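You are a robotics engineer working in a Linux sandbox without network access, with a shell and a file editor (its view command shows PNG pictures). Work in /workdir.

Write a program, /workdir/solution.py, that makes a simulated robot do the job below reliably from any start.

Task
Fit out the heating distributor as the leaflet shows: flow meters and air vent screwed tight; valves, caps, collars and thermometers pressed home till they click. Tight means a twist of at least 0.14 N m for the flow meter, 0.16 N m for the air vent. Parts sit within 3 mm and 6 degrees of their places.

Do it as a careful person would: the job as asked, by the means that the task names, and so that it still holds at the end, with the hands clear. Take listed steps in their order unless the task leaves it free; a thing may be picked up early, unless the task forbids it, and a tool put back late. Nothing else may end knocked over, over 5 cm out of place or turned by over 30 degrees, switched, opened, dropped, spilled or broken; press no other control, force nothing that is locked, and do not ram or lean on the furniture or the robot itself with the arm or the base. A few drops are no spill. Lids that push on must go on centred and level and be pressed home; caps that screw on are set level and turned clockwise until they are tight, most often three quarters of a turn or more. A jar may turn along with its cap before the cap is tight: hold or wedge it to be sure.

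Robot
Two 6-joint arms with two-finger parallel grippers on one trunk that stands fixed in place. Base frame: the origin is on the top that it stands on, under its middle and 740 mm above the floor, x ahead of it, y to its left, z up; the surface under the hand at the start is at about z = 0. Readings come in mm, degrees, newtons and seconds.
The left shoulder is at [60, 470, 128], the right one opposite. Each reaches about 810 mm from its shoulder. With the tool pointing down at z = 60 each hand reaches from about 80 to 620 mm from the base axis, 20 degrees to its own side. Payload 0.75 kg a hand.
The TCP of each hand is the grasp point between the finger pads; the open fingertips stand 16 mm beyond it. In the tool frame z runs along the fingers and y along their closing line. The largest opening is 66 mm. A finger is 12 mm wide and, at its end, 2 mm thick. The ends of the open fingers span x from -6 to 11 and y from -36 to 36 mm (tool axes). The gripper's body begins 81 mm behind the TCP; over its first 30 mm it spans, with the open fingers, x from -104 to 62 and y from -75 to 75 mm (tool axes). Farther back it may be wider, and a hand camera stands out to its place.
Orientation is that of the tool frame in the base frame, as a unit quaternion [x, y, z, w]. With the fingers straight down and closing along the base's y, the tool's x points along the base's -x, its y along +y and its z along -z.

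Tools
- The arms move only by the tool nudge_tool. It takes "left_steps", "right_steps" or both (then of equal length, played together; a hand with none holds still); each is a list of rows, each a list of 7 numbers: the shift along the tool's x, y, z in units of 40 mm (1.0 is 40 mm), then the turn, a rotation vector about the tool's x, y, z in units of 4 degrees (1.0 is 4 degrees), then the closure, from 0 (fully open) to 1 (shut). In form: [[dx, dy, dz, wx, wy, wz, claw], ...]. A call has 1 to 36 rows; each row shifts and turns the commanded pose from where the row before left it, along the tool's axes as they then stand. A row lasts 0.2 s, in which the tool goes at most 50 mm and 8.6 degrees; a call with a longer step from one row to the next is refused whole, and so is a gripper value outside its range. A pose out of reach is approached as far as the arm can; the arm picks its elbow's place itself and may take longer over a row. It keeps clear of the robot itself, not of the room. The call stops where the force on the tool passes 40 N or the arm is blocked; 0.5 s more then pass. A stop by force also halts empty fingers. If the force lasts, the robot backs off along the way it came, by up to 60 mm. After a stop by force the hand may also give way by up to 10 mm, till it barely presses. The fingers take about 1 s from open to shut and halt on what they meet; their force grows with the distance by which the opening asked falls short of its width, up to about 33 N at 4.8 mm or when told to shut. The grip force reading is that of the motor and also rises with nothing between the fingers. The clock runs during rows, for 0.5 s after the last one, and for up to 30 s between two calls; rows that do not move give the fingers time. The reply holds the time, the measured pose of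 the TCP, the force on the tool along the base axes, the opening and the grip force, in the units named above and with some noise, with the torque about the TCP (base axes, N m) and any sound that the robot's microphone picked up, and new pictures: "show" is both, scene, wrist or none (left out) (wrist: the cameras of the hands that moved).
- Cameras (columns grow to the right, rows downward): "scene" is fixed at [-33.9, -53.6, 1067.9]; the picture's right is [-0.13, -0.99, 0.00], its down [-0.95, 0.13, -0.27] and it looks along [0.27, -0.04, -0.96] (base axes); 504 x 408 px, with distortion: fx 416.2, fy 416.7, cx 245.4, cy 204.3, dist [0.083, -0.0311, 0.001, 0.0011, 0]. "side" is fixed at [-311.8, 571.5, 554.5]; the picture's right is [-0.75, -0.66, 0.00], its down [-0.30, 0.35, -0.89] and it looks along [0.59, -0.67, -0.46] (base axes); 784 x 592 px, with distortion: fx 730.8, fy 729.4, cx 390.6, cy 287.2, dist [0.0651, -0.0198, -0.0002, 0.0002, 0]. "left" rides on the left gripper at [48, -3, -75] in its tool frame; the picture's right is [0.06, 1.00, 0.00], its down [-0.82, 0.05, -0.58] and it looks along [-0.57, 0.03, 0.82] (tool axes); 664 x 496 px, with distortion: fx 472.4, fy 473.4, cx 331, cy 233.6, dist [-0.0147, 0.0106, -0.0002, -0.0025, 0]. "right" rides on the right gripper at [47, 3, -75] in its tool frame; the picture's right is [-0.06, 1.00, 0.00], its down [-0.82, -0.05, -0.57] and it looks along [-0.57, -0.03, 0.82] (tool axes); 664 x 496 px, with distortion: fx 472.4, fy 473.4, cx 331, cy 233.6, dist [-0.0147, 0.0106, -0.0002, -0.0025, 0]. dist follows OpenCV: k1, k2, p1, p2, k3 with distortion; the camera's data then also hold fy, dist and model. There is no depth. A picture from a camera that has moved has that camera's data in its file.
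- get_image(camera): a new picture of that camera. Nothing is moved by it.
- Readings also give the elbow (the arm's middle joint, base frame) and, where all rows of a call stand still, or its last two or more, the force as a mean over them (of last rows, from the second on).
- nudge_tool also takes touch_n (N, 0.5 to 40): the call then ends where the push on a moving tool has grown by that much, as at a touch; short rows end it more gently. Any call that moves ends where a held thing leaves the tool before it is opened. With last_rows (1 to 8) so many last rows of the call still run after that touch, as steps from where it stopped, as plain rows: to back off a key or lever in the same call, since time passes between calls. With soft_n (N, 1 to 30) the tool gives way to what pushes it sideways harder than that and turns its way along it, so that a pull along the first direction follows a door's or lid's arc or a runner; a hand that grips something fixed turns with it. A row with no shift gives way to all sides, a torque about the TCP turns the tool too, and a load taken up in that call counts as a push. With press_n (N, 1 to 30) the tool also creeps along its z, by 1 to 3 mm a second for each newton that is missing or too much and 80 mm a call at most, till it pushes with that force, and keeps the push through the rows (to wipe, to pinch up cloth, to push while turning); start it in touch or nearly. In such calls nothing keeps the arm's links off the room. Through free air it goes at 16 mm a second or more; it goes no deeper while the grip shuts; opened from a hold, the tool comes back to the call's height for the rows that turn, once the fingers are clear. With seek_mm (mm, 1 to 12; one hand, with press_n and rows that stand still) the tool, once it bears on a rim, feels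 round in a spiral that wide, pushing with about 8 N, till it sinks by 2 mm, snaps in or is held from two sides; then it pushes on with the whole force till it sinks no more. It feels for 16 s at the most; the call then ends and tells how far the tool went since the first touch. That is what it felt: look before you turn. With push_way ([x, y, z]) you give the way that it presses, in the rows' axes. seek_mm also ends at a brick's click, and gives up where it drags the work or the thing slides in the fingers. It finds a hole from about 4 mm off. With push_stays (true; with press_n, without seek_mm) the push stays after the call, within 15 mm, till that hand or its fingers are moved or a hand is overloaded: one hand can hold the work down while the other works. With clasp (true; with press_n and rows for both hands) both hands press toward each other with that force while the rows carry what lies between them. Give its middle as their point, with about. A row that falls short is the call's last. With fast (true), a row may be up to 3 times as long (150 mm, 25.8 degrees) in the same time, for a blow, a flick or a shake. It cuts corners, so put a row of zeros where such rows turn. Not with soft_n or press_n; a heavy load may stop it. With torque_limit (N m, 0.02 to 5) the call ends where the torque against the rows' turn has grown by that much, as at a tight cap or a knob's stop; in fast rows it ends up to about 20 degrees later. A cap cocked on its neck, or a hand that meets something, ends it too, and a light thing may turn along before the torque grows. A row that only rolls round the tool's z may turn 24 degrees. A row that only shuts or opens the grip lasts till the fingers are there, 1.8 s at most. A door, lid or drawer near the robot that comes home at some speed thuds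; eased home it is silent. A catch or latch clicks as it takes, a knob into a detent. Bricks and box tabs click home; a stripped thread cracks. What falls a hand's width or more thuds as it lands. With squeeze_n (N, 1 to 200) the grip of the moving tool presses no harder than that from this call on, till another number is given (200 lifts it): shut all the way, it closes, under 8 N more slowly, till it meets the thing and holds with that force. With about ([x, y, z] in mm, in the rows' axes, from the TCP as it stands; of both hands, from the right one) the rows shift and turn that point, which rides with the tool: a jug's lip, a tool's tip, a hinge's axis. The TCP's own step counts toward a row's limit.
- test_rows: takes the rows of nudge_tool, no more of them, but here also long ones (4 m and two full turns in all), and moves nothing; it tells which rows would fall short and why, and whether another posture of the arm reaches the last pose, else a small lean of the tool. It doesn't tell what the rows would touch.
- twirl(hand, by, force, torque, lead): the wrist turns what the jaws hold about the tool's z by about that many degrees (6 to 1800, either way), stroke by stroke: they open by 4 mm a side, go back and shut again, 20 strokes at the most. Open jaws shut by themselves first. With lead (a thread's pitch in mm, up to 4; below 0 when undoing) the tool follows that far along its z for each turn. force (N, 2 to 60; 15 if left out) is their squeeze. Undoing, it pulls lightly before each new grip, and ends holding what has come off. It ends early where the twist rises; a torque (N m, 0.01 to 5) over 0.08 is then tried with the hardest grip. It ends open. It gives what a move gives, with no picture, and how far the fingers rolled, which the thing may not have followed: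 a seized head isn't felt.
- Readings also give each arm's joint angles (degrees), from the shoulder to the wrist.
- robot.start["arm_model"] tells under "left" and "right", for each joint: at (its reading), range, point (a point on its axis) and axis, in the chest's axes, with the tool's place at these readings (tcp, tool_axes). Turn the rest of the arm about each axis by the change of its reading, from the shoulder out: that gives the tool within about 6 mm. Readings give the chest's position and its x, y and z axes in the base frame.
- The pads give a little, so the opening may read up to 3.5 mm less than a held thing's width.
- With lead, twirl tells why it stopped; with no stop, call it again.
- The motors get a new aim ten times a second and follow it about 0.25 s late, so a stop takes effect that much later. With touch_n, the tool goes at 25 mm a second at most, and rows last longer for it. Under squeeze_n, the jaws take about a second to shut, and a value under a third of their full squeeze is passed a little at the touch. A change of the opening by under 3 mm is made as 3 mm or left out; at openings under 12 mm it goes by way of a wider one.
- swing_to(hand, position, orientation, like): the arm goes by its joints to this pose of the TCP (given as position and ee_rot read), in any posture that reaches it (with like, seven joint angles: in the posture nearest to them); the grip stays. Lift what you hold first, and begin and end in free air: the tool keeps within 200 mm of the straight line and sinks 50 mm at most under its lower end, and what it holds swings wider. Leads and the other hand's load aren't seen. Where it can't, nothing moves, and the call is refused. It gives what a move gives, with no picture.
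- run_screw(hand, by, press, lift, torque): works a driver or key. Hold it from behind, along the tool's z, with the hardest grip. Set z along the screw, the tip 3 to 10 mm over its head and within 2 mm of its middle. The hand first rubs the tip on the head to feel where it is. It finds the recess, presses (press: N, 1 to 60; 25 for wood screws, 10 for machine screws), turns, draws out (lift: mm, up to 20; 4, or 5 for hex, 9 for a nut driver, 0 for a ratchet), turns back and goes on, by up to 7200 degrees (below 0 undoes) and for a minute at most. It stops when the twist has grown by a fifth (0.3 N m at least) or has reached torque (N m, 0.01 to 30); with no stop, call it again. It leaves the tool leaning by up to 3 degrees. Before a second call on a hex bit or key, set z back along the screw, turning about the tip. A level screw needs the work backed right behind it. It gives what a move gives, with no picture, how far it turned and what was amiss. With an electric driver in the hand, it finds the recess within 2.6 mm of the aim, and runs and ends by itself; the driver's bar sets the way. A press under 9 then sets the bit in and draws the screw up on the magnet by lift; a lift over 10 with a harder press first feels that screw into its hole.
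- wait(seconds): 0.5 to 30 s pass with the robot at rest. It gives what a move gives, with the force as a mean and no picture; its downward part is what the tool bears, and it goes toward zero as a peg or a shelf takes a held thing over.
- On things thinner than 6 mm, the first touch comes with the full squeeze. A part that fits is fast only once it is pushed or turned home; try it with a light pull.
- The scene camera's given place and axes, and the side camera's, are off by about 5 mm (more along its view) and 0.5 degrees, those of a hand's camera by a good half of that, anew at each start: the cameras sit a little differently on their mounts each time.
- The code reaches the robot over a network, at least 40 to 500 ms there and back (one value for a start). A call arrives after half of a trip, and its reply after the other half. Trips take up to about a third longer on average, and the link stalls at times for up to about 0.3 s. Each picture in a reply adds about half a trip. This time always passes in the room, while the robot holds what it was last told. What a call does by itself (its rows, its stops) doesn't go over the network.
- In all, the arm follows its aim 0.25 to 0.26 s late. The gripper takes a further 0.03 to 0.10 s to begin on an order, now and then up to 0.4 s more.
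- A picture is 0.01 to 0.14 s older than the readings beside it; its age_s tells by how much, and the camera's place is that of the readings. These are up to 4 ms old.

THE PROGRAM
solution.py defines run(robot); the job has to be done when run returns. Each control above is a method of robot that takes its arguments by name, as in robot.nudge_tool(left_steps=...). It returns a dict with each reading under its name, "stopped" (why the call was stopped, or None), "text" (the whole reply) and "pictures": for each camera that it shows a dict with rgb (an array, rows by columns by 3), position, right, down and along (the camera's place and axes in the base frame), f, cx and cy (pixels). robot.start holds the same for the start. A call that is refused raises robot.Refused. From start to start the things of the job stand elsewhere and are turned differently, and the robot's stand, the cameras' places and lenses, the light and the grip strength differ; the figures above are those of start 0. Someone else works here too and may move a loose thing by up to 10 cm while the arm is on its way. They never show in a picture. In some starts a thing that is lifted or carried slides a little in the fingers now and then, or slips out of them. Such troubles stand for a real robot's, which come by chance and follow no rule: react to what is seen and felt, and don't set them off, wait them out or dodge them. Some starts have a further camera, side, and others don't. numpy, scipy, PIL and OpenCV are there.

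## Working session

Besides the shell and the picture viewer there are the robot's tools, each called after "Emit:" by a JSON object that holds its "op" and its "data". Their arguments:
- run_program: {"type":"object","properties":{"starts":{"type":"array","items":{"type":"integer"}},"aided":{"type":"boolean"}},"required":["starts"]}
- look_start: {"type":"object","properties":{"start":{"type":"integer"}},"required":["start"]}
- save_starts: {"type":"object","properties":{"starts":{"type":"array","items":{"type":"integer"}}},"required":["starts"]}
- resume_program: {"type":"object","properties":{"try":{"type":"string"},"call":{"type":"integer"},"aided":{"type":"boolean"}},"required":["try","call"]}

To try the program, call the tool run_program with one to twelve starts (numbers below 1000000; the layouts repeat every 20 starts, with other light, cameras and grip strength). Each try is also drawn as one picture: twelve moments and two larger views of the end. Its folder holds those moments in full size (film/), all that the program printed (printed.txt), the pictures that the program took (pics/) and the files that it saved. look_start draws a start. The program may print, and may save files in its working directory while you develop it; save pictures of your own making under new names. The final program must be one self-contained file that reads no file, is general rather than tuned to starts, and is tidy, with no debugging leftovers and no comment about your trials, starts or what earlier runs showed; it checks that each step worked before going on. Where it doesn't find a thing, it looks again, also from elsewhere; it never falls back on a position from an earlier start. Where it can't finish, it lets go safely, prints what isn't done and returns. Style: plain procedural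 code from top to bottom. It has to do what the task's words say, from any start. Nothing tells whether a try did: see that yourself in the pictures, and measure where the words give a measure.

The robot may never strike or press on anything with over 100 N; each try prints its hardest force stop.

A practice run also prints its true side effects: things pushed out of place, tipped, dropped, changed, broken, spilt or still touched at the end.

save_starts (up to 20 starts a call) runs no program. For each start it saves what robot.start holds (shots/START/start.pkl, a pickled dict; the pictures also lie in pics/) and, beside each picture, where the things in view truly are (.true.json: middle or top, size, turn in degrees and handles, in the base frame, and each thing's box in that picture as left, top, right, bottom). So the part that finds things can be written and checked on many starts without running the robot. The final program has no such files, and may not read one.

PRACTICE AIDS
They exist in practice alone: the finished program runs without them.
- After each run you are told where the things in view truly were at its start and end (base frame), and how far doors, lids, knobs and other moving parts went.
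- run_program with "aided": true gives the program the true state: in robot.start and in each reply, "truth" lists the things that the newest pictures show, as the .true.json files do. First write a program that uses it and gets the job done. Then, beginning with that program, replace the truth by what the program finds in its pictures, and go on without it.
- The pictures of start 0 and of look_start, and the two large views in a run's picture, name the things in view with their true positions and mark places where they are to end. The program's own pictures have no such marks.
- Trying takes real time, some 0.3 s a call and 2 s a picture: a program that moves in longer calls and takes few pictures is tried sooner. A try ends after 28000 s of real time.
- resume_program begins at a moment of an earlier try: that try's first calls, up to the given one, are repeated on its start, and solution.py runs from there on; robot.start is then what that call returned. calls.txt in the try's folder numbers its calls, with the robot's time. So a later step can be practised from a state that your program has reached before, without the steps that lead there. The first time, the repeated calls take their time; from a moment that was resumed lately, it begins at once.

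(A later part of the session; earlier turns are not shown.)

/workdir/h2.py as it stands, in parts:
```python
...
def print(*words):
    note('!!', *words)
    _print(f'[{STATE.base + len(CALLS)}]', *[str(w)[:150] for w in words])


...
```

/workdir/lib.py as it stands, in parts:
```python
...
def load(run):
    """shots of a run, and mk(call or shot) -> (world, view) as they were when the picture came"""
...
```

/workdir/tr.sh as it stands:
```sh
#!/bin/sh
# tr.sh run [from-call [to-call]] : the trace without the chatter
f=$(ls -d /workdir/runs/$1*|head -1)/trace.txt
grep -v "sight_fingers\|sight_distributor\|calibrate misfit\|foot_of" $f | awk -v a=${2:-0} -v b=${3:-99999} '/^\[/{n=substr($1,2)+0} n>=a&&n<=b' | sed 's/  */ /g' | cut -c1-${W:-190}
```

Emit:
{"op": "run_program", "data": {"starts": [66,67,68,69,70,71,72,73,74,75,76,77], "aided": true}}

```text
start 66: the program ran to its end; ended at 1651 s after 568 calls; force stops 1, the hardest at 40 N; side effects: none; picture: runs/033_start66/film.png
truly, at the start (base frame, mm): heating distributor middle [293.0, -49.0, 47.0], turned -89.0 degrees; valve insert middle [330.0, 335.0, 21.0], turned -89.0 degrees; valve cap middle [260.0, 333.0, 18.0], turned -89.0 degrees; flow meter middle [335.0, -324.0, 16.0], turned -58.0 degrees; locking collar middle [250.0, -265.0, 10.0], turned -13.0 degrees; valve insert middle [349.0, 280.0, 16.0], turned -23.0 degrees; valve cap middle [232.0, 255.0, 18.0], turned -92.0 degrees; flow meter middle [327.0, -367.0, 37.0], turned -90.0 degrees; locking collar middle [243.0, -336.0, 10.0], turned -115.0 degrees; valve insert middle [333.0, 148.0, 16.0], turned -171.0 degrees; valve cap middle [253.0, 200.0, 18.0], turned 142.0 degrees; flow meter middle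 [328.0, -445.0, 37.0], turned -90.0 degrees; locking collar middle [258.0, -445.0, 10.0], turned -90.0 degrees; air vent middle [398.0, -445.0, 37.0], turned -90.0 degrees; red thermometer middle [397.0, -289.0, 23.0], turned -90.0 degrees; blue thermometer middle [402.0, 258.0, 23.0], turned -89.0 degrees
truly, at the end (base frame, mm): heating distributor middle [298.0, -46.0, 47.0], turned -86.0 degrees; valve insert middle [258.0, -55.0, 89.0], turned -93.0 degrees; valve cap middle [263.0, -110.0, 99.0], turned 180.0 degrees; flow meter middle [342.0, -104.0, 105.0], turned 4.0 degrees; locking collar middle [342.0, -104.0, 96.0], turned -47.0 degrees; valve insert middle [254.0, 1.0, 89.0], turned 86.0 degrees; valve cap middle [258.0, -55.0, 99.0], turned -66.0 degrees; flow meter middle [338.0, -48.0, 105.0], turned -72.0 degrees; locking collar middle [338.0, -48.0, 96.0], turned -44.0 degrees; valve insert middle [263.0, -110.0, 89.0], turned 133.0 degrees; valve cap middle [254.0, 1.0, 99.0], turned 156.0 degrees; flow meter middle [334.0, 7.0, 105.0], turned -61.0 degrees; locking collar middle [334.0, 7.0, 96.0], turned 155.0 degrees; air vent middle [347.0, -160.0, 105.0], turned 70.0 degrees; red thermometer middle [329.0, 63.0, 91.0], turned -88.0 degrees; blue thermometer middle [249.0, 57.0, 91.0], turned -83.0 degrees
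[568] The distributor is fitted out.
calls 568 sim 1651 wall 3383 cpu 303

start 67: the program ran to its end; ended at 1960 s after 594 calls; force stops 0; side effects: none; picture: runs/033_start67/film.png
truly, at the start (base frame, mm): heating distributor middle [320.0, 0.0, 47.0], turned -90.0 degrees; valve insert middle [330.0, 393.0, 21.0], turned -90.0 degrees; valve cap middle [260.0, 393.0, 18.0], turned -90.0 degrees; flow meter middle [315.0, -219.0, 16.0], turned -55.0 degrees; locking collar middle [238.0, -245.0, 10.0], turned -78.0 degrees; valve insert middle [291.0, 211.0, 16.0], turned 125.0 degrees; valve cap middle [258.0, 288.0, 18.0], turned 22.0 degrees; flow meter middle [271.0, -322.0, 16.0], turned -123.0 degrees; locking collar middle [375.0, -342.0, 10.0], turned -174.0 degrees; valve insert middle [358.0, 208.0, 16.0], turned 5.0 degrees; valve cap middle [230.0, 204.0, 18.0], turned 140.0 degrees; flow meter middle [330.0, -393.0, 37.0], turned -90.0 degrees; locking collar middle [260.0, -393.0, 10.0], turned -90.0 degrees; air vent middle [400.0, -393.0, 37.0], turned -90.0 degrees; red thermometer middle [400.0, -237.0, 23.0], turned -90.0 degrees; blue thermometer middle [400.0, 315.0, 23.0], turned -90.0 degrees
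truly, at the end (base frame, mm): heating distributor middle [325.0, 4.0, 47.0], turned -88.0 degrees; valve insert middle [285.0, -3.0, 89.0], turned -113.0 degrees; valve cap middle [287.0, -59.0, 99.0], turned 157.0 degrees; flow meter middle [367.0, -56.0, 105.0], turned -8.0 degrees; locking collar middle [367.0, -56.0, 96.0], turned -16.0 degrees; valve insert middle [287.0, -59.0, 89.0], turned 134.0 degrees; valve cap middle [283.0, 53.0, 99.0], turned -25.0 degrees; flow meter middle [363.0, 56.0, 105.0], turned -152.0 degrees; locking collar middle [363.0, 56.0, 96.0], turned -64.0 degrees; valve insert middle [283.0, 53.0, 89.0], turned 68.0 degrees; valve cap middle [285.0, -3.0, 99.0], turned 101.0 degrees; flow meter middle [365.0, 0.0, 105.0], turned -78.0 degrees; locking collar middle [365.0, 0.0, 96.0], turned -117.0 degrees; air vent middle [369.0, -112.0, 105.0], turned 64.0 degrees; red thermometer middle [361.0, 112.0, 91.0], turned 12.0 degrees; blue thermometer middle [281.0, 109.0, 92.0], turned -87.0 degrees
[146] Setback: the fingers did not get the flow meter
[261] Setback: the collar is not where it was
[594] The distributor is fitted out.
calls 594 sim 1960 wall 3848 cpu 456

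start 68: the program ran to its end; ended at 1962 s after 576 calls; force stops 1, the hardest at 40 N; side effects: none; picture: runs/033_start68/film.png
truly, at the start (base frame, mm): heating distributor middle [300.0, -2.0, 47.0], turned -84.0 degrees; valve insert middle [329.0, 405.0, 21.0], turned -91.0 degrees; valve cap middle [259.0, 406.0, 18.0], turned -91.0 degrees; flow meter middle [303.0, -214.0, 16.0], turned -83.0 degrees; locking collar middle [282.0, -245.0, 10.0], turned 90.0 degrees; valve insert middle [370.0, 233.0, 15.0], turned 92.0 degrees; valve cap middle [250.0, 300.0, 18.0], turned 10.0 degrees; flow meter middle [330.0, -264.0, 16.0], turned -63.0 degrees; locking collar middle [260.0, -315.0, 10.0], turned -90.0 degrees; valve insert middle [354.0, 258.0, 15.0], turned -35.0 degrees; valve cap middle [256.0, 250.0, 18.0], turned -91.0 degrees; flow meter middle [330.0, -393.0, 37.0], turned -90.0 degrees; locking collar middle [260.0, -393.0, 10.0], turned -90.0 degrees; air vent middle [400.0, -393.0, 37.0], turned -90.0 degrees; red thermometer middle [400.0, -237.0, 23.0], turned -90.0 degrees; blue thermometer middle [398.0, 326.0, 23.0], turned -91.0 degrees
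truly, at the end (base frame, mm): heating distributor middle [303.0, -1.0, 47.0], turned -82.0 degrees; valve insert middle [264.0, -12.0, 89.0], turned -165.0 degrees; valve cap middle [272.0, -68.0, 100.0], turned -72.0 degrees; flow meter middle [344.0, -1.0, 105.0], turned -71.0 degrees; locking collar middle [351.0, -56.0, 96.0], turned 68.0 degrees; valve insert middle [256.0, 43.0, 89.0], turned -53.0 degrees; valve cap middle [264.0, -12.0, 99.0], turned 30.0 degrees; flow meter middle [351.0, -56.0, 105.0], turned -75.0 degrees; locking collar middle [344.0, -1.0, 96.0], turned -121.0 degrees; valve insert middle [272.0, -68.0, 89.0], turned 151.0 degrees; valve cap middle [256.0, 43.0, 99.0], turned -124.0 degrees; flow meter middle [336.0, 54.0, 105.0], turned -61.0 degrees; locking collar middle [336.0, 54.0, 96.0], turned -108.0 degrees; air vent middle [359.0, -112.0, 105.0], turned 2.0 degrees; red thermometer middle [328.0, 110.0, 91.0], turned -90.0 degrees; blue thermometer middle [249.0, 99.0, 91.0], turned -74.0 degrees
[576] The distributor is fitted out.
calls 576 sim 1961 wall 3803 cpu 339

start 69: the program ran to its end; ended at 2026 s after 575 calls; force stops 1, the hardest at 40 N; side effects: none; picture: runs/033_start69/film.png
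truly, at the start (base frame, mm): heating distributor middle [320.0, 0.0, 47.0], turned -90.0 degrees; valve insert middle [327.0, 395.0, 21.0], turned -92.0 degrees; valve cap middle [257.0, 397.0, 18.0], turned -92.0 degrees; flow meter middle [314.0, -197.0, 19.0], turned -120.0 degrees; locking collar middle [297.0, -258.0, 10.0], turned 47.0 degrees; valve insert middle [239.0, 306.0, 16.0], turned 1.0 degrees; valve cap middle [280.0, 350.0, 18.0], turned 174.0 degrees; flow meter middle [271.0, -343.0, 16.0], turned 52.0 degrees; locking collar middle [230.0, -291.0, 10.0], turned -149.0 degrees; valve insert middle [353.0, 236.0, 16.0], turned -57.0 degrees; valve cap middle [278.0, 256.0, 18.0], turned 43.0 degrees; flow meter middle [330.0, -393.0, 37.0], turned -90.0 degrees; locking collar middle [260.0, -393.0, 10.0], turned -90.0 degrees; air vent middle [400.0, -393.0, 37.0], turned -90.0 degrees; red thermometer middle [400.0, -237.0, 23.0], turned -90.0 degrees; blue thermometer middle [395.0, 315.0, 23.0], turned -92.0 degrees
truly, at the end (base frame, mm): heating distributor middle [321.0, -1.0, 47.0], turned -90.0 degrees; valve insert middle [281.0, -63.0, 89.0], turned -174.0 degrees; valve cap middle [281.0, -63.0, 99.0], turned -70.0 degrees; flow meter middle [361.0, 49.0, 105.0], turned -173.0 degrees; locking collar middle [361.0, -63.0, 96.0], turned 101.0 degrees; valve insert middle [281.0, 49.0, 89.0], turned 69.0 degrees; valve cap middle [281.0, -7.0, 99.0], turned 174.0 degrees; flow meter middle [361.0, -7.0, 105.0], turned -79.0 degrees; locking collar middle [361.0, -7.0, 96.0], turned -89.0 degrees; valve insert middle [281.0, -7.0, 89.0], turned 83.0 degrees; valve cap middle [281.0, 49.0, 99.0], turned 41.0 degrees; flow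 meter middle [361.0, -63.0, 105.0], turned -98.0 degrees; locking collar middle [361.0, 49.0, 96.0], turned 49.0 degrees; air vent middle [361.0, -119.0, 105.0], turned -35.0 degrees; red thermometer middle [361.0, 106.0, 91.0], turned -85.0 degrees; blue thermometer middle [280.0, 106.0, 91.0], turned -88.0 degrees
[103] Setback: the arm was stopped: stopped in row 4 (right hand): the held thing left the tool; the commanded pose is now the measured one
[575] The distributor is fitted out.
calls 575 sim 2026 wall 3818 cpu 394

start 70: the program ran to its end; ended at 1832 s after 556 calls; force stops 1, the hardest at 40 N; side effects: none; picture: runs/033_start70/film.png
truly, at the start (base frame, mm): heating distributor middle [292.0, -3.0, 47.0], turned -87.0 degrees; valve insert middle [330.0, 393.0, 21.0], turned -90.0 degrees; valve cap middle [260.0, 393.0, 18.0], turned -90.0 degrees; flow meter middle [330.0, -237.0, 37.0], turned -90.0 degrees; locking collar middle [235.0, -213.0, 10.0], turned -155.0 degrees; valve insert middle [362.0, 278.0, 16.0], turned -58.0 degrees; valve cap middle [234.0, 316.0, 18.0], turned -126.0 degrees; flow meter middle [314.0, -332.0, 16.0], turned 8.0 degrees; locking collar middle [235.0, -316.0, 10.0], turned 118.0 degrees; valve insert middle [367.0, 227.0, 16.0], turned 72.0 degrees; valve cap middle [234.0, 216.0, 18.0], turned 125.0 degrees; flow meter middle [330.0, -393.0, 37.0], turned -90.0 degrees; locking collar middle [260.0, -393.0, 10.0], turned -90.0 degrees; air vent middle [400.0, -393.0, 37.0], turned -90.0 degrees; red thermometer middle [400.0, -237.0, 23.0], turned -90.0 degrees; blue thermometer middle [400.0, 315.0, 23.0], turned -90.0 degrees
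truly, at the end (base frame, mm): heating distributor middle [292.0, -2.0, 47.0], turned -86.0 degrees; valve insert middle [257.0, -67.0, 89.0], turned -106.0 degrees; valve cap middle [249.0, 45.0, 99.0], turned -126.0 degrees; flow meter middle [333.0, -6.0, 105.0], turned -29.0 degrees; locking collar middle [329.0, 50.0, 96.0], turned 131.0 degrees; valve insert middle [253.0, -11.0, 89.0], turned -151.0 degrees; valve cap middle [257.0, -67.0, 99.0], turned 159.0 degrees; flow meter middle [337.0, -61.0, 105.0], turned -163.0 degrees; locking collar middle [337.0, -61.0, 96.0], turned 173.0 degrees; valve insert middle [249.0, 45.0, 89.0], turned 52.0 degrees; valve cap middle [253.0, -11.0, 99.0], turned 137.0 degrees; flow meter middle [329.0, 50.0, 105.0], turned -62.0 degrees; locking collar middle [333.0, -6.0, 96.0], turned 9.0 degrees; air vent middle [341.0, -117.0, 105.0], turned -26.0 degrees; red thermometer middle [325.0, 106.0, 92.0], turned -5.0 degrees; blue thermometer middle [245.0, 101.0, 91.0], turned -84.0 degrees
[556] The distributor is fitted out.
calls 556 sim 1832 wall 3679 cpu 353

start 71: the program ran to its end; ended at 1713 s after 589 calls; force stops 0; side effects: none; picture: runs/033_start71/film.png
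truly, at the start (base frame, mm): heating distributor middle [320.0, 0.0, 47.0], turned -90.0 degrees; valve insert middle [331.0, 398.0, 21.0], turned -85.0 degrees; valve cap middle [261.0, 392.0, 18.0], turned -85.0 degrees; flow meter middle [330.0, -237.0, 37.0], turned -90.0 degrees; locking collar middle [243.0, -220.0, 10.0], turned -134.0 degrees; valve insert middle [338.0, 321.0, 21.0], turned -85.0 degrees; valve cap middle [291.0, 303.0, 18.0], turned 40.0 degrees; flow meter middle [281.0, -310.0, 16.0], turned 123.0 degrees; locking collar middle [233.0, -311.0, 10.0], turned 118.0 degrees; valve insert middle [345.0, 243.0, 21.0], turned -85.0 degrees; valve cap middle [274.0, 206.0, 18.0], turned -10.0 degrees; flow meter middle [330.0, -393.0, 37.0], turned -90.0 degrees; locking collar middle [260.0, -393.0, 10.0], turned -90.0 degrees; air vent middle [400.0, -393.0, 37.0], turned -90.0 degrees; red thermometer middle [400.0, -237.0, 23.0], turned -90.0 degrees; blue thermometer middle [407.0, 327.0, 23.0], turned -85.0 degrees
truly, at the end (base frame, mm): heating distributor middle [320.0, -3.0, 47.0], turned -91.0 degrees; valve insert middle [279.0, -64.0, 89.0], turned -97.0 degrees; valve cap middle [279.0, -64.0, 99.0], turned -68.0 degrees; flow meter middle [360.0, -9.0, 105.0], turned -107.0 degrees; locking collar middle [360.0, -9.0, 96.0], turned -90.0 degrees; valve insert middle [280.0, -8.0, 89.0], turned -97.0 degrees; valve cap middle [280.0, -8.0, 99.0], turned 55.0 degrees; flow meter middle [359.0, -65.0, 105.0], turned -169.0 degrees; locking collar middle [359.0, -65.0, 96.0], turned 168.0 degrees; valve insert middle [281.0, 48.0, 89.0], turned -100.0 degrees; valve cap middle [281.0, 48.0, 99.0], turned 2.0 degrees;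 flow meter middle [361.0, 47.0, 105.0], turned -39.0 degrees; locking collar middle [361.0, 47.0, 96.0], turned -101.0 degrees; air vent middle [358.0, -121.0, 105.0], turned -16.0 degrees; red thermometer middle [362.0, 103.0, 91.0], turned -84.0 degrees; blue thermometer middle [282.0, 104.0, 91.0], turned -83.0 degrees
[589] The distributor is fitted out.
calls 589 sim 1713 wall 3380 cpu 296

start 72: the program ran to its end; ended at 1787 s after 564 calls; force stops 1, the hardest at 40 N; side effects: none; picture: runs/033_start72/film.png
truly, at the start (base frame, mm): heating distributor middle [316.0, -55.0, 47.0], turned -91.0 degrees; valve insert middle [330.0, 343.0, 21.0], turned -90.0 degrees; valve cap middle [260.0, 343.0, 18.0], turned -90.0 degrees; flow meter middle [316.0, -266.0, 16.0], turned -57.0 degrees; locking collar middle [243.0, -279.0, 10.0], turned -157.0 degrees; valve insert middle [315.0, 162.0, 16.0], turned -102.0 degrees; valve cap middle [260.0, 265.0, 18.0], turned -90.0 degrees; flow meter middle [303.0, -323.0, 16.0], turned 172.0 degrees; locking collar middle [258.0, -381.0, 10.0], turned 82.0 degrees; valve insert middle [273.0, 206.0, 16.0], turned 66.0 degrees; valve cap middle [250.0, 154.0, 18.0], turned 22.0 degrees; flow meter middle [330.0, -443.0, 37.0], turned -90.0 degrees; locking collar middle [260.0, -443.0, 10.0], turned -90.0 degrees; air vent middle [400.0, -443.0, 37.0], turned -90.0 degrees; red thermometer middle [400.0, -287.0, 23.0], turned -90.0 degrees; blue thermometer middle [400.0, 265.0, 23.0], turned -90.0 degrees
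truly, at the end (base frame, mm): heating distributor middle [315.0, -57.0, 47.0], turned -91.0 degrees; valve insert middle [274.0, -118.0, 89.0], turned -85.0 degrees; valve cap middle [274.0, -118.0, 99.0], turned -71.0 degrees; flow meter middle [355.0, -64.0, 105.0], turned 152.0 degrees; locking collar middle [354.0, -120.0, 96.0], turned -124.0 degrees; valve insert middle [275.0, -62.0, 89.0], turned 150.0 degrees; valve cap middle [275.0, -62.0, 99.0], turned -71.0 degrees; flow meter middle [357.0, -8.0, 105.0], turned 135.0 degrees; locking collar middle [355.0, -64.0, 96.0], turned 53.0 degrees; valve insert middle [277.0, -6.0, 89.0], turned 65.0 degrees; valve cap middle [277.0, -6.0, 99.0], turned 46.0 degrees; flow meter middle [354.0, -120.0, 105.0], turned -72.0 degrees; locking collar middle [357.0, -8.0, 96.0], turned -127.0 degrees; air vent middle [352.0, -176.0, 105.0], turned -44.0 degrees; red thermometer middle [358.0, 48.0, 92.0], turned -85.0 degrees; blue thermometer middle [278.0, 50.0, 92.0], turned -99.0 degrees
[564] The distributor is fitted out.
calls 564 sim 1787 wall 3632 cpu 329

start 73: the program ran to its end; ended at 2610 s after 763 calls; force stops 0; side effects: none; picture: runs/033_start73/film.png
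truly, at the start (base frame, mm): heating distributor middle [315.0, 55.0, 47.0], turned -89.0 degrees; valve insert middle [330.0, 443.0, 21.0], turned -90.0 degrees; valve cap middle [260.0, 443.0, 18.0], turned -90.0 degrees; flow meter middle [370.0, -248.0, 16.0], turned 115.0 degrees; locking collar middle [248.0, -183.0, 10.0], turned 100.0 degrees; valve insert middle [253.0, 311.0, 16.0], turned 135.0 degrees; valve cap middle [370.0, 282.0, 18.0], turned -117.0 degrees; flow meter middle [304.0, -233.0, 16.0], turned -141.0 degrees; locking collar middle [232.0, -250.0, 10.0], turned 134.0 degrees; valve insert middle [315.0, 393.0, 16.0], turned 165.0 degrees; valve cap middle [253.0, 252.0, 18.0], turned -175.0 degrees; flow meter middle [330.0, -343.0, 37.0], turned -90.0 degrees; locking collar middle [260.0, -343.0, 10.0], turned -90.0 degrees; air vent middle [400.0, -343.0, 37.0], turned -90.0 degrees; red thermometer middle [400.0, -187.0, 23.0], turned -90.0 degrees; blue thermometer middle [400.0, 365.0, 23.0], turned -90.0 degrees
truly, at the end (base frame, mm): heating distributor middle [316.0, 52.0, 47.0], turned -91.0 degrees; valve insert middle [277.0, 102.0, 89.0], turned -165.0 degrees; valve cap middle [275.0, -10.0, 99.0], turned 107.0 degrees; flow meter middle [355.0, -11.0, 105.0], turned -68.0 degrees; locking collar middle [355.0, -11.0, 96.0], turned 148.0 degrees; valve insert middle [275.0, -10.0, 89.0], turned 119.0 degrees; valve cap middle [277.0, 102.0, 99.0], turned -131.0 degrees; flow meter middle [356.0, 45.0, 105.0], turned -178.0 degrees; locking collar middle [356.0, 45.0, 96.0], turned -149.0 degrees; valve insert middle [276.0, 46.0, 89.0], turned 127.0 degrees; valve cap middle [276.0, 46.0, 99.0], turned -162.0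 degrees; flow meter middle [357.0, 101.0, 105.0], turned -11.0 degrees; locking collar middle [357.0, 101.0, 96.0], turned -26.0 degrees; air vent middle [354.0, -67.0, 105.0], turned -22.0 degrees; red thermometer middle [285.0, -323.0, 16.0], turned 83.0 degrees; blue thermometer middle [400.0, 365.0, 23.0], turned -90.0 degrees
[313] Setback: the collar is not where it was
[560] Setback: no free way
[569] Setback: no free way
[575] Setback: no free way
[577] Setback: no free way
[606] Setback: the red thermometer did not go into its seat
[636] Setback: the red thermometer did not go into its seat
[666] Setback: the red thermometer did not go into its seat
[696] Setback: the red thermometer did not go into its seat
[726] Setback: the red thermometer did not go into its seat
[756] Setback: the red thermometer did not go into its seat
[756] Stopped: the red thermometer could not be fitted
[763] Not done: red thermometer, blue thermometer
calls 763 sim 2610 wall 5107 cpu 625

start 74: the program ran to its end; ended at 1788 s after 551 calls; force stops 0; side effects: none; picture: runs/033_start74/film.png
truly, at the start (base frame, mm): heating distributor middle [294.0, -9.0, 47.0], turned -88.0 degrees; valve insert middle [336.0, 402.0, 21.0], turned -92.0 degrees; valve cap middle [266.0, 404.0, 18.0], turned -92.0 degrees; flow meter middle [330.0, -237.0, 37.0], turned -90.0 degrees; locking collar middle [232.0, -233.0, 10.0], turned 12.0 degrees; valve insert middle [375.0, 240.0, 15.0], turned -73.0 degrees; valve cap middle [273.0, 265.0, 18.0], turned 82.0 degrees; flow meter middle [307.0, -287.0, 16.0], turned -154.0 degrees; locking collar middle [255.0, -293.0, 10.0], turned -43.0 degrees; valve insert middle [227.0, 217.0, 15.0], turned 119.0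 degrees; valve cap middle [374.0, 268.0, 18.0], turned 91.0 degrees; flow meter middle [330.0, -393.0, 37.0], turned -90.0 degrees; locking collar middle [260.0, -393.0, 10.0], turned -90.0 degrees; air vent middle [400.0, -393.0, 37.0], turned -90.0 degrees; red thermometer middle [400.0, -237.0, 23.0], turned -90.0 degrees; blue thermometer middle [404.0, 322.0, 23.0], turned -92.0 degrees
truly, at the end (base frame, mm): heating distributor middle [293.0, -12.0, 47.0], turned -89.0 degrees; valve insert middle [253.0, -19.0, 89.0], turned -178.0 degrees; valve cap middle [254.0, -75.0, 99.0], turned -69.0 degrees; flow meter middle [334.0, -73.0, 105.0], turned -85.0 degrees; locking collar middle [333.0, -17.0, 96.0], turned 56.0 degrees; valve cap middle [253.0, -19.0, 99.0], turned 103.0 degrees; flow meter middle [332.0, 39.0, 105.0], turned -153.0 degrees; locking collar middle [334.0, -73.0, 96.0], turned -65.0 degrees; valve insert middle [254.0, -75.0, 89.0], turned 142.0 degrees; valve cap middle [252.0, 37.0, 99.0], turned 39.0 degrees; flow meter middle [333.0, -17.0, 105.0], turned -76.0 degrees; locking collar middle [332.0, 39.0, 96.0], turned -97.0 degrees; air vent middle [335.0, -129.0, 105.0], turned -4.0 degrees; red thermometer middle [331.0, 95.0, 91.0], turned -6.0 degrees; blue thermometer middle [251.0, 94.0, 91.0], turned -87.0 degrees; valve tray middle [334.0, 324.0, 13.0], turned -92.0 degrees
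[45] Setback: no free way back
[551] The distributor is fitted out.
calls 551 sim 1788 wall 3654 cpu 336

start 75: the program ran to its end; ended at 1804 s after 550 calls; force stops 0; side effects: none; picture: runs/033_start75/film.png
truly, at the start (base frame, mm): heating distributor middle [306.0, 4.0, 47.0], turned -89.0 degrees; valve insert middle [337.0, 395.0, 21.0], turned -90.0 degrees; valve cap middle [267.0, 396.0, 18.0], turned -90.0 degrees; flow meter middle [312.0, -253.0, 16.0], turned 139.0 degrees; locking collar middle [260.0, -237.0, 10.0], turned -90.0 degrees; valve insert middle [359.0, 303.0, 15.0], turned 3.0 degrees; valve cap middle [254.0, 297.0, 18.0], turned -93.0 degrees; flow meter middle [364.0, -346.0, 16.0], turned 132.0 degrees; locking collar middle [260.0, -315.0, 10.0], turned -90.0 degrees; valve insert middle [393.0, 254.0, 16.0], turned -12.0 degrees; valve cap middle [266.0, 240.0, 18.0], turned -90.0 degrees; flow meter middle [330.0, -393.0, 37.0], turned -90.0 degrees; locking collar middle [260.0, -393.0, 10.0], turned -90.0 degrees; air vent middle [400.0, -393.0, 37.0], turned -90.0 degrees; red thermometer middle [400.0, -237.0, 23.0], turned -90.0 degrees; blue thermometer middle [407.0, 317.0, 23.0], turned -90.0 degrees
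truly, at the end (base frame, mm): heating distributor middle [307.0, 7.0, 47.0], turned -87.0 degrees; valve insert middle [267.0, -1.0, 89.0], turned -126.0 degrees; valve cap middle [270.0, -57.0, 99.0], turned -98.0 degrees; flow meter middle [350.0, -53.0, 105.0], turned -43.0 degrees; locking collar middle [350.0, -53.0, 96.0], turned -37.0 degrees; valve insert middle [270.0, -57.0, 89.0], turned 148.0 degrees; valve cap middle [267.0, -1.0, 99.0], turned -85.0 degrees; flow meter middle [344.0, 59.0, 105.0], turned -179.0 degrees; locking collar middle [347.0, 3.0, 96.0], turned -29.0 degrees; valve insert middle [264.0, 55.0, 89.0], turned -100.0 degrees; valve cap middle [264.0, 55.0, 99.0], turned -118.0 degrees; flow meter middle [347.0, 3.0, 105.0], turned -1.0 degrees; locking collar middle [344.0, 59.0, 96.0], turned 50.0 degrees; air vent middle [353.0, -109.0, 105.0], turned -16.0 degrees; red thermometer middle [342.0, 115.0, 91.0], turned -74.0 degrees; blue thermometer middle [262.0, 111.0, 92.0], turned -88.0 degrees
[550] The distributor is fitted out.
calls 550 sim 1804 wall 3661 cpu 348

start 76: the program ran to its end; ended at 2083 s after 614 calls; force stops 0; side effects: none; picture: runs/033_start76/film.png
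truly, at the start (base frame, mm): heating distributor middle [300.0, 10.0, 47.0], turned -90.0 degrees; valve insert middle [330.0, 393.0, 21.0], turned -90.0 degrees; valve cap middle [260.0, 393.0, 18.0], turned -90.0 degrees; flow meter middle [346.0, -270.0, 16.0], turned -133.0 degrees; locking collar middle [304.0, -336.0, 10.0], turned 129.0 degrees; valve insert middle [266.0, 212.0, 16.0], turned 108.0 degrees; valve cap middle [245.0, 295.0, 18.0], turned 163.0 degrees; flow meter middle [336.0, -188.0, 19.0], turned 152.0 degrees; locking collar middle [238.0, -340.0, 10.0], turned -15.0 degrees; valve insert middle [310.0, 210.0, 16.0], turned 92.0 degrees; valve cap middle [332.0, 271.0, 18.0], turned 104.0 degrees; flow meter middle [327.0, -390.0, 37.0], turned -89.0 degrees; locking collar middle [257.0, -392.0, 10.0], turned -89.0 degrees; air vent middle [397.0, -388.0, 37.0], turned -89.0 degrees; red thermometer middle [393.0, -232.0, 23.0], turned -89.0 degrees; blue thermometer middle [400.0, 315.0, 23.0], turned -90.0 degrees
truly, at the end (base frame, mm): heating distributor middle [300.0, 9.0, 47.0], turned -89.0 degrees; valve insert middle [260.0, 59.0, 89.0], turned -114.0 degrees; valve cap middle [261.0, -53.0, 99.0], turned -57.0 degrees; flow meter middle [340.0, 3.0, 105.0], turned -180.0 degrees; locking collar middle [341.0, -53.0, 96.0], turned 107.0 degrees; valve insert middle [261.0, -53.0, 89.0], turned 97.0 degrees; valve cap middle [260.0, 3.0, 99.0], turned 172.0 degrees; flow meter middle [341.0, -53.0, 105.0], turned 161.0 degrees; locking collar middle [340.0, 3.0, 96.0], turned 74.0 degrees; valve insert middle [260.0, 3.0, 89.0], turned 145.0 degrees; valve cap middle [260.0, 59.0, 99.0], turned 95.0 degrees; flow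 meter middle [340.0, 59.0, 105.0], turned 20.0 degrees; locking collar middle [340.0, 59.0, 96.0], turned -96.0 degrees; air vent middle [341.0, -109.0, 105.0], turned -25.0 degrees; red thermometer middle [339.0, 115.0, 91.0], turned -87.0 degrees; blue thermometer middle [259.0, 115.0, 91.0], turned -90.0 degrees
[614] The distributor is fitted out.
calls 614 sim 2083 wall 4058 cpu 340

start 77: the program ran to its end; ended at 1724 s after 566 calls; force stops 0; side effects: none; picture: runs/033_start77/film.png
truly, at the start (base frame, mm): heating distributor middle [306.0, -56.0, 47.0], turned -87.0 degrees; valve insert middle [332.0, 355.0, 21.0], turned -89.0 degrees; valve cap middle [262.0, 354.0, 18.0], turned -89.0 degrees; flow meter middle [345.0, -320.0, 16.0], turned 172.0 degrees; locking collar middle [291.0, -276.0, 10.0], turned 64.0 degrees; valve insert middle [317.0, 170.0, 16.0], turned -20.0 degrees; valve cap middle [263.0, 276.0, 18.0], turned -89.0 degrees; flow meter middle [330.0, -365.0, 37.0], turned -90.0 degrees; locking collar middle [280.0, -363.0, 10.0], turned 119.0 degrees; valve insert middle [344.0, 238.0, 16.0], turned -96.0 degrees; valve cap middle [273.0, 226.0, 18.0], turned -5.0 degrees; flow meter middle [330.0, -443.0, 37.0], turned -90.0 degrees; locking collar middle [260.0, -443.0, 10.0], turned -90.0 degrees; air vent middle [400.0, -443.0, 37.0], turned -90.0 degrees; red thermometer middle [400.0, -287.0, 23.0], turned -90.0 degrees; blue thermometer middle [403.0, 278.0, 23.0], turned -89.0 degrees
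truly, at the end (base frame, mm): heating distributor middle [305.0, -60.0, 47.0], turned -88.0 degrees; valve insert middle [265.0, -67.0, 89.0], turned -101.0 degrees; valve cap middle [267.0, -123.0, 99.0], turned -64.0 degrees; flow meter middle [345.0, -64.0, 105.0], turned -162.0 degrees; locking collar middle [345.0, -64.0, 96.0], turned -6.0 degrees; valve insert middle [263.0, -11.0, 89.0], turned 66.0 degrees; valve cap middle [265.0, -67.0, 99.0], turned -79.0 degrees; flow meter middle [347.0, -120.0, 105.0], turned -47.0 degrees; locking collar middle [347.0, -120.0, 96.0], turned -174.0 degrees; valve insert middle [267.0, -123.0, 89.0], turned 164.0 degrees; valve cap middle [263.0, -11.0, 99.0], turned 6.0 degrees; flow meter middle [343.0, -8.0, 105.0], turned 21.0 degrees; locking collar middle [343.0, -8.0, 96.0], turned 40.0 degrees; air vent middle [349.0, -176.0, 105.0], turned -42.0 degrees; red thermometer middle [341.0, 48.0, 91.0], turned -90.0 degrees; blue thermometer middle [261.0, 45.0, 91.0], turned -85.0 degrees
[38] Setback: the arm was stopped: stopped in row 9 (right hand): the held thing left the tool; the commanded pose is now the measured one
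[566] The distributor is fitted out.
calls 566 sim 1724 wall 3523 cpu 372
```

```bash
cd /workdir; W=230 ./tr.sh 033_start73 550 640 | grep -v "^ " | head -130
```

```text
[551 1720s] swaying 2
[552 1725s] swaying 3
[553 1730s] swaying 4
[554 1735s] swaying 5
[556 1741s] refit red thermometer [353.7 157.3 103.4 -111.8 2.0] q 0.64 c 0.84 true red the [357.0, 157.0, 103.0] 2
[556 1741s] is_down red thermometer False foot [0.1 0.2 86.9] rest 79 q [62.0 60.0 30.0 13.0 50.0 -25.0] true red the [357.0, 157.0, 103.0] 2
[556 1741s] relax from [355.1 165.4 116.8] F [0.5, -1.5, 0.1]
[559 1746s] refit red thermometer [355.2 155.3 129.5 63.0 0.7] q 0.60 c 0.86 true red the [359.0, 154.0, 129.0] 1
[559 1746s] sight_held True [14.9 -0.1 22.0 179.6 141.6]
[559 1746s] track_distributor False
[560 1751s] refit distributor [312.0 46.3 -1.0] q 0.48 c 0.87 
[560 1751s] advance raised Setback('no free way')
[560 1751s] !! Setback: no free way
[560 1751s] relax from [317.6 76.4 160.4] F [-10.5, -23.0, -8.8]
[565 1770s] ## mark 565 red thermometer
[568 1792s] refit red thermometer [353.5 156.0 143.3 -176.1 0.5] q 0.61 c 0.84 true red the [357.0, 155.0, 142.0] 0
[568 1792s] sight_held True [14.9 -0.1 22.1 179.5 141.7]
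[568 1792s] track_distributor False
[569 1795s] refit distributor [312.1 46.4 -1.0] q 0.49 c 0.89 
[569 1795s] advance raised Setback('no free way')
[569 1795s] !! Setback: no free way
[569 1795s] relax from [316.9 78.8 150.2] F [12.3, 25.3, 4.9]
[574 1815s] ## mark 574 red thermometer
[575 1823s] advance raised Setback('no free way')
[575 1823s] !! Setback: no free way
[576 1828s] ## mark 576 red thermometer
[577 1836s] advance raised Setback('no free way')
[577 1836s] !! Setback: no free way
[578 1842s] ## mark 578 red thermometer
[578 1842s] plan_laying [250.5 -204.2 16.3 -95.6 56.0]
[580 1859s] refit red thermometer [253.0 -205.3 57.5 -96.4 55.9] q 0.58 c 0.56 true red the [259.0, -205.0, 57.0] 56
[580 1859s] sight_held True [14.9 -0.1 22.0 179.6 141.5]
[581 1862s] relax from [248.3 -219.7 18.0] F [2.8, 0.7, 6.1]
[584 1866s] ## mark 584 red thermometer
[584 1866s] choose red thermometer [250.5 -204.2 16.3 -95.6 56.0] cost 8.0 right {'lean': -40, 'spin': 180, 'station': None, 'lift': 0, 'width': np.float64(35.8), 'gap': np.float64(49.8)} -> (112, 230)
[585 1874s] choose red thermometer [248.0 -203.4 15.8 -96.3 55.5] cost 8.0 right {'lean': -40, 'spin': 180, 'station': None, 'lift': 0, 'width': np.float64(35.8), 'gap': np.float64(49.8)} -> (112, 230)
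[586 1883s] refit red thermometer [247.8 -203.5 16.1 -95.4 55.5] q 0.77 c 0.88 true red the [253.0, -203.0, 16.0] 56
[590 1890s] take gap 35.1 held [-5.7 0.0 20.9 -0.1 140.1]
[592 1900s] refit red thermometer [355.5 156.4 138.7 -141.9 0.8] q 0.74 c 0.84 true red the [359.0, 156.0, 138.0] 1
[592 1900s] sight_held True [-5.0 -0.1 21.1 -0.0 141.1]
[592 1900s] refit distributor [311.9 46.2 -1.1] q 0.62 c 0.90 
[593 1904s] swaying 2
[594 1909s] swaying 3
[595 1914s] swaying 4
[596 1919s] swaying 5
[598 1925s] refit red thermometer [354.9 158.9 109.0 57.2 3.3] q 0.73 c 0.88 true red the [358.0, 158.0, 108.0] 4
[598 1925s] is_down red thermometer False foot [0.4 0.7 92.5] rest 79 q [69.0 60.0 30.0 -17.0 51.0 -158.0] true red the [358.0, 158.0, 108.0] 4
[598 1925s] relax from [356.3 160.6 115.2] F [-6.9, -20.4, 0.4]
[600 1928s] plan_laying [265.8 -339.2 16.3 -147.6 56.0]
[602 1942s] refit red thermometer [263.6 -340.6 58.4 -147.2 56.5] q 0.77 c 0.92 true red the [270.0, -340.0, 58.0] 57
[602 1942s] sight_held True [-5.7 0.0 20.0 -0.4 135.9]
[603 1945s] relax from [262.9 -342.2 20.2] F [1.6, -1.6, 6.1]
[606 1949s] advance raised Setback('the red thermometer did not go into its seat')
[606 1949s] !! Setback: the red thermometer did not go into its seat
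[606 1949s] relax from [263.5 -343.1 56.9] F [1.9, 2.9, -9.6]
[614 1991s] survey_tray right [326.5 -264.4 0.4]
[614 1991s] ## mark 614 red thermometer
[614 1991s] choose red thermometer [269.6 -338.8 16.7 -147.9 54.5] cost 8.1 right {'lean': -40, 'spin': 180, 'station': None, 'lift': 0, 'width': np.float64(35.8), 'gap': np.float64(49.8)} -> (112, 230)
[615 2000s] choose red thermometer [269.7 -339.0 16.3 -148.1 55.3] cost 8.1 right {'lean': -40, 'spin': 180, 'station': None, 'lift': 0, 'width': np.float64(35.8), 'gap': np.float64(49.8)} -> (112, 230)
[616 2010s] refit red thermometer [270.0 -338.8 16.3 -148.1 55.4] q 0.76 c 0.96 true red the [276.0, -339.0, 16.0] 56
[620 2017s] take gap 34.3 held [-5.4 0.0 20.4 -0.2 139.9]
[622 2028s] refit red thermometer [355.0 156.4 139.8 -147.9 0.6] q 0.74 c 0.87 true red the [358.0, 156.0, 139.0] 1
[622 2028s] sight_held True [-5.2 -0.0 20.2 -0.2 140.6]
[622 2028s] refit distributor [311.8 46.2 -1.1] q 0.63 c 0.84 
[623 2031s] swaying 2
[624 2036s] swaying 3
[625 2041s] swaying 4
[626 2046s] swaying 5
[628 2052s] refit red thermometer [355.0 156.7 111.0 46.8 6.1] q 0.72 c 0.88 true red the [358.0, 156.0, 110.0] 7
[628 2052s] is_down red thermometer False foot [-0.0 -2.0 94.6] rest 79 q [69.0 59.0 32.0 -17.0 49.0 -157.0] true red the [358.0, 156.0, 110.0] 7
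[628 2052s] relax from [357.3 159.3 116.5] F [2.8, 6.9, -0.4]
[630 2055s] plan_laying [281.2 -219.7 16.3 -131.5 56.0]
[632 2069s] refit red thermometer [282.0 -222.5 56.8 -131.6 56.1] q 0.77 c 0.90 true red the [288.0, -222.0, 57.0] 56
[632 2069s] sight_held True [-6.3 -0.1 18.7 -0.1 132.8]
[633 2072s] relax from [277.3 -224.7 18.2] F [1.8, 0.8, 6.6]
[636 2076s] advance raised Setback('the red thermometer did not go into its seat')
[636 2076s] !! Setback: the red thermometer did not go into its seat
[636 2076s] relax from [276.9 -225.7 52.4] F [1.2, 0.3, -9.0]
```

```bash
cd /workdir && awk '/^\[/{n=substr($1,2)+0} n>=500&&n<=562' runs/033_start73/trace.txt | sed 's/  */ /g' | cut -c1-220 | grep -v "swaying"; echo; awk '/^\[/{n=substr($1,2)+0} n>=592&&n<=598' runs/033_start73/trace.txt | grep foot_of; python3 - <<'E'
import pickle,numpy as np
c=pickle.load(open('/workdir/runs/033_start73/calls.pkl','rb'))
for k in list(range(548,562))+list(range(591,599)):
    r=c[k-1]['reply'];print(k,r['right_joint angles'],np.degrees(c[k-1]['aims'][1]).round(1),r['right_contact_force'],r['right_elbow'])
E
```

```text
[501 1563s] ## mark 501 cap
[502 1566s] refit distributor [311.5 45.9 -0.9] q 0.53 c 0.89 
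[502 1566s] refit cap [271.6 46.3 100.6 -57.8 0.7] q 0.42 c 0.99 true valve c [276.0, 46.0, 100.0] 0
[502 1566s] sight_seated True foot 87.0
[504 1570s] come_down left q [-63.0 30.0 73.0 -0.0 67.0 -0.0]
[505 1572s] push 5 -> tip [270.1 48.9 113.2] tilt 9.8 F [-3.6, 8.9, 5.8]
[506 1574s] push 9 -> tip [270.3 48.7 113.0] tilt 10.0 F [0.7, -1.0, 16.7]
[507 1576s] push 13 -> tip [270.1 49.4 112.9] tilt 9.7 F [-0.5, 1.6, 17.4]
[508 1578s] * snap 
[508 1578s] push 17 -> tip [269.9 49.4 112.2] tilt 9.6 F [1.3, -1.5, 17.1]
[508 1578s] relax from [274.6 40.4 114.0] F [1.3, -1.5, 17.1]
[510 1581s] ## mark 510 cap
[510 1581s] choose cap [256.4 443.0 17.8 -178.9 0.2] cost 0.7 left {'lean': 20, 'spin': 90, 'station': None, 'lift': 0, 'width': np.float64(32.4), 'gap': np.float64(46.4)} -> (-56, 290)
[511 1587s] choose cap [255.8 443.0 18.4 167.1 0.5] cost 0.7 left {'lean': 20, 'spin': 90, 'station': None, 'lift': 0, 'width': np.float64(32.4), 'gap': np.float64(46.4)} -> (-56, 290)
[512 1600s] refit cap [256.0 443.0 18.3 121.7 0.6] q 0.57 c 0.99 true valve c [260.0, 443.0, 18.0] 0
[516 1607s] take gap 31.2 held [6.1 0.0 16.5 -179.3 160.0]
[518 1616s] refit cap [267.1 -9.3 143.8 -173.7 0.2] q 0.46 c 0.85 true valve c [271.0, -9.0, 144.0] 0
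[518 1616s] sight_held True [5.5 0.1 16.7 179.8 160.2]
[518 1616s] refit distributor [312.1 45.7 -0.7] q 0.51 c 0.96 
[519 1619s] foot_of [-0.4 -1.3 112.3] F [-0.2, -2.4, 6.5]
[520 1624s] foot_of [0.4 0.6 98.8] F [1.8, -3.8, 5.9]
[521 1626s] foot_of [1.2 -0.0 91.8] F [2.0, -1.7, 6.8]
[522 1628s] foot_of [-0.2 -0.1 86.4] F [0.4, -0.2, 8.8]
[523 1629s] refit cap [270.9 -9.3 100.5 -76.3 0.8] q 0.51 c 0.81 true valve c [275.0, -10.0, 100.0] 0
[523 1629s] foot_of [-0.6 0.7 87.0] F [2.6, -5.2, 12.2]
[523 1629s] foot_of [-0.6 0.7 87.0] F [2.6, -5.2, 12.2]
[523 1629s] is_down cap True foot [-0.6 0.7 87.0] rest 87 q [-65.0 34.0 72.0 -2.0 54.0 6.0] true valve c [275.0, -10.0, 100.0] 0
[523 1629s] relax from [272.9 -15.0 101.5] F [2.6, -5.2, 12.2]
[526 1634s] ## mark 526 cap
[529 1649s] refit distributor [311.8 46.3 -0.8] q 0.53 c 0.84 
[529 1649s] refit cap [271.2 -9.2 100.5 35.6 0.5] q 0.62 c 0.85 true valve c [275.0, -10.0, 100.0] 0
[529 1649s] sight_seated True foot 87.0
[531 1654s] come_down right q [66.0 31.0 71.0 -1.0 59.0 -3.0]
[532 1656s] push 5 -> tip [270.7 -11.7 113.2] tilt 16.8 F [1.6, 5.2, 14.2]
[533 1658s] push 9 -> tip [270.3 -12.2 113.0] tilt 16.5 F [-0.6, -2.7, 11.4]
[534 1660s] push 13 -> tip [270.1 -13.1 112.8] tilt 16.5 F [3.2, 5.2, 19.1]
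[535 1662s] * snap 
[535 1662s] push 17 -> tip [269.5 -13.4 112.1] tilt 16.3 F [3.1, 8.2, 20.9]
[535 1662s] relax from [273.4 -4.4 115.0] F [3.1, 8.2, 20.9]
[537 1665s] ## mark 537 red thermometer
[537 1665s] choose red thermometer [393.4 -187.1 23.6 -138.9 0.9] cost 5.7 right {'lean': 40, 'spin': np.float64(80.12373384151299), 'station': None, 'lift': 0, 'width': np.float64(35.8), 'gap': np.float64(49.8)} -> (112
[538 1670s] choose red thermometer [394.5 -187.1 23.6 -130.3 0.7] cost 5.7 right {'lean': 40, 'spin': np.float64(80.12373384151299), 'station': None, 'lift': 0, 'width': np.float64(35.8), 'gap': np.float64(49.8)} -> (112
[539 1679s] refit red thermometer [394.8 -187.1 22.8 -123.1 0.7] q 0.69 c 0.89 true red the [400.0, -187.0, 23.0] 0
[543 1685s] take gap 33.9 held [14.8 0.0 21.7 -179.8 139.7]
[545 1696s] refit red thermometer [356.0 156.2 134.0 164.0 0.6] q 0.61 c 0.87 true red the [360.0, 155.0, 133.0] 1
[545 1696s] sight_held True [15.0 -0.0 21.8 179.9 139.8]
[545 1696s] track_distributor False
[546 1700s] refit distributor [312.0 46.2 -0.9] q 0.45 c 0.87 
[547 1706s] refit red thermometer [356.6 155.7 143.2 -131.8 0.7] q 0.61 c 0.83 true red the [360.0, 155.0, 142.0] 0
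[547 1706s] sight_held True [15.0 -0.1 21.8 179.8 139.8]
[547 1706s] track_distributor False
[548 1708s] foot_of [-0.6 -0.6 95.1] F [14.0, 25.3, 4.3]
[549 1713s] foot_of [0.4 1.4 94.9] F [5.3, 9.5, 0.5]
[550 1718s] foot_of [-0.2 -0.3 81.5] F [2.5, 3.7, -10.3]
[551 1720s] foot_of [-0.2 -0.3 81.4] F [13.4, 23.2, 5.8]
[552 1725s] foot_of [0.3 1.5 80.6] F [-3.5, -9.0, 5.9]
[553 1730s] foot_of [0.1 -0.1 83.9] F [-7.5, -15.1, -9.5]
[554 1735s] foot_of [0.4 1.3 80.8] F [-4.5, -9.4, 4.7]
[555 1740s] foot_of [-0.0 -0.3 86.9] F [0.8, -1.5, 0.9]
[556 1741s] refit red thermometer [353.7 157.3 103.4 -111.8 2.0] q 0.64 c 0.84 true red the [357.0, 157.0, 103.0] 2
[556 1741s] foot_of [0.1 0.2 86.9] F [0.5, -1.5, 0.1]
[556 1741s] foot_of [0.1 0.2 86.9] F [0.5, -1.5, 0.1]
[556 1741s] is_down red thermometer False foot [0.1 0.2 86.9] rest 79 q [62.0 60.0 30.0 13.0 50.0 -25.0] true red the [357.0, 157.0, 103.0] 2
[556 1741s] relax from [355.1 165.4 116.8] F [0.5, -1.5, 0.1]
[557 1742s] foot_of [0.0 0.1 87.0] F [-3.0, -3.7, -2.2]
[559 1746s] refit red thermometer [355.2 155.3 129.5 63.0 0.7] q 0.60 c 0.86 true red the [359.0, 154.0, 129.0] 1
[559 1746s] sight_held True [14.9 -0.1 22.0 179.6 141.6]
[559 1746s] track_distributor False
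[560 1751s] refit distributor [312.0 46.3 -1.0] q 0.48 c 0.87 
[560 1751s] advance raised Setback('no free way')
[560 1751s] !! Setback: no free way
[560 1751s] relax from [317.6 76.4 160.4] F [-10.5, -23.0, -8.8]

[593 1904s]   foot_of [-0.5 -0.0 100.0] F [8.3, 21.7, 3.7]
[594 1909s]   foot_of [0.8 1.2 92.4] F [6.2, 18.1, 16.3]
[595 1914s]   foot_of [1.8 2.2 92.4] F [-2.3, -10.8, 5.7]
[596 1919s]   foot_of [1.7 2.5 93.3] F [2.1, 4.3, -3.0]
[597 1924s]   foot_of [1.7 2.5 92.3] F [-7.3, -22.4, -0.4]
[598 1925s]   foot_of [0.4 0.7 92.5] F [-6.9, -20.4, 0.4]
[598 1925s]   foot_of [0.4 0.7 92.5] F [-6.9, -20.4, 0.4]
548 [62.2, 49.8, 0.0, 37.6, 12.6, 53.1, -24.1] [ 62.4  58.   26.6  12.7  52.4 -24.2] [14.0, 25.3, 4.3] [185.0, -233.1, 275.8]
549 [62.2, 49.2, 0.0, 39.1, 12.9, 51.1, -25.0] [ 62.4  57.9  28.7  13.   50.5 -24.8] [5.3, 9.5, 0.5] [183.8, -234.9, 279.1]
550 [62.3, 49.8, 0.0, 40.2, 12.8, 50.4, -24.8] [ 62.4  57.9  28.7  13.   50.4 -24.8] [2.5, 3.7, -10.3] [185.0, -233.1, 276.0]
551 [62.3, 49.0, 0.0, 41.9, 13.0, 48.9, -25.0] [ 62.4  57.9  30.9  13.5  48.2 -25.5] [13.4, 23.2, 5.8] [184.0, -234.9, 279.9]
552 [62.2, 49.7, 0.0, 40.7, 13.3, 49.5, -25.2] [ 62.4  60.3  29.9  13.5  48.8 -25.5] [-3.5, -9.0, 5.9] [185.3, -232.9, 277.1]
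553 [62.3, 49.1, 0.0, 41.4, 13.1, 49.4, -25.6] [ 62.4  57.9  29.9  13.5  48.8 -25.5] [-7.5, -15.1, -9.5] [184.1, -234.9, 279.8]
554 [62.2, 49.7, 0.0, 40.7, 13.2, 49.5, -25.0] [ 62.4  60.3  29.7  13.5  49.  -25.5] [-4.5, -9.4, 4.7] [185.0, -233.0, 276.1]
555 [62.3, 48.9, 0.0, 41.0, 12.9, 50.0, -25.2] [ 62.4  57.9  29.9  13.5  48.8 -25.5] [0.8, -1.5, 0.9] [183.0, -235.2, 280.0]
556 [62.3, 48.9, 0.0, 41.0, 12.9, 50.0, -25.2] [ 62.4  57.9  29.9  13.5  48.8 -25.5] [0.5, -1.5, 0.1] [183.0, -235.2, 280.0]
557 [62.3, 48.9, 0.0, 41.0, 12.9, 50.0, -25.2] [ 62.3  58.5  29.5  13.   49.6 -25.2] [-3.0, -3.7, -2.2] [183.0, -235.2, 280.0]
558 [62.2, 49.8, 0.0, 35.9, 12.0, 54.2, -23.8] [ 62.3  60.1  24.6  12.2  53.9 -23.9] [-12.9, -25.3, -5.6] [184.9, -232.9, 275.7]
559 [62.2, 54.1, 0.0, 24.9, 10.5, 63.2, -21.0] [ 62.3  62.5  13.3  10.5  62.8 -21.2] [15.1, 27.2, 3.5] [189.8, -224.1, 256.1]
560 [65.4, 39.0, 0.0, 43.3, -1.3, 76.6, -3.2] [65.6 49.8 32.3 -1.2 76.  -2.7] [-10.5, -23.0, -8.8] [158.0, -256.0, 324.0]
561 [65.4, 39.1, 0.0, 43.2, -1.3, 76.3, -3.2] [65.4 48.8 31.8 -1.3 76.4 -3.2] [7.6, 13.8, 4.7] [157.9, -256.0, 322.8]
591 [69.0, 46.8, 0.0, 36.0, -15.6, 56.6, -160.1] [  69.3   56.7   26.3  -16.    55.1 -159.3] [-0.9, -3.7, 2.8] [153.0, -228.1, 289.9]
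592 [69.1, 48.2, 0.0, 36.6, -15.9, 56.2, -159.8] [  69.3   56.7   26.3  -16.    55.1 -159.3] [-0.7, -0.1, -4.4] [154.0, -224.1, 283.0]
593 [69.3, 48.2, 0.0, 40.7, -16.4, 52.6, -158.3] [  69.3   57.2   28.9  -16.4   52.7 -158.4] [8.3, 21.7, 3.7] [152.9, -224.1, 283.1]
594 [69.4, 48.6, 0.0, 41.6, -17.2, 51.1, -158.9] [  69.3   59.5   30.7  -16.7   51.  -157.8] [6.2, 18.1, 16.3] [152.9, -223.0, 282.1]
595 [69.2, 48.8, 0.0, 41.2, -16.9, 51.2, -158.2] [  69.3   59.5   30.3  -16.5   51.  -157.6] [-2.3, -10.8, 5.7] [153.9, -221.9, 281.0]
596 [69.1, 48.2, 0.0, 42.3, -16.7, 50.1, -157.6] [  69.3   57.2   30.3  -16.8   51.  -157.6] [2.1, 4.3, -3.0] [153.9, -224.1, 282.9]
597 [69.3, 48.7, 0.0, 41.6, -17.0, 50.7, -158.2] [  69.3   59.5   30.1  -16.5   51.1 -157.7] [-7.3, -22.4, -0.4] [153.9, -222.9, 281.0]
598 [69.3, 48.7, 0.0, 41.6, -17.0, 50.7, -158.2] [  69.3   59.5   30.1  -16.5   51.1 -157.7] [-6.9, -20.4, 0.4] [153.9, -222.9, 281.0]
```

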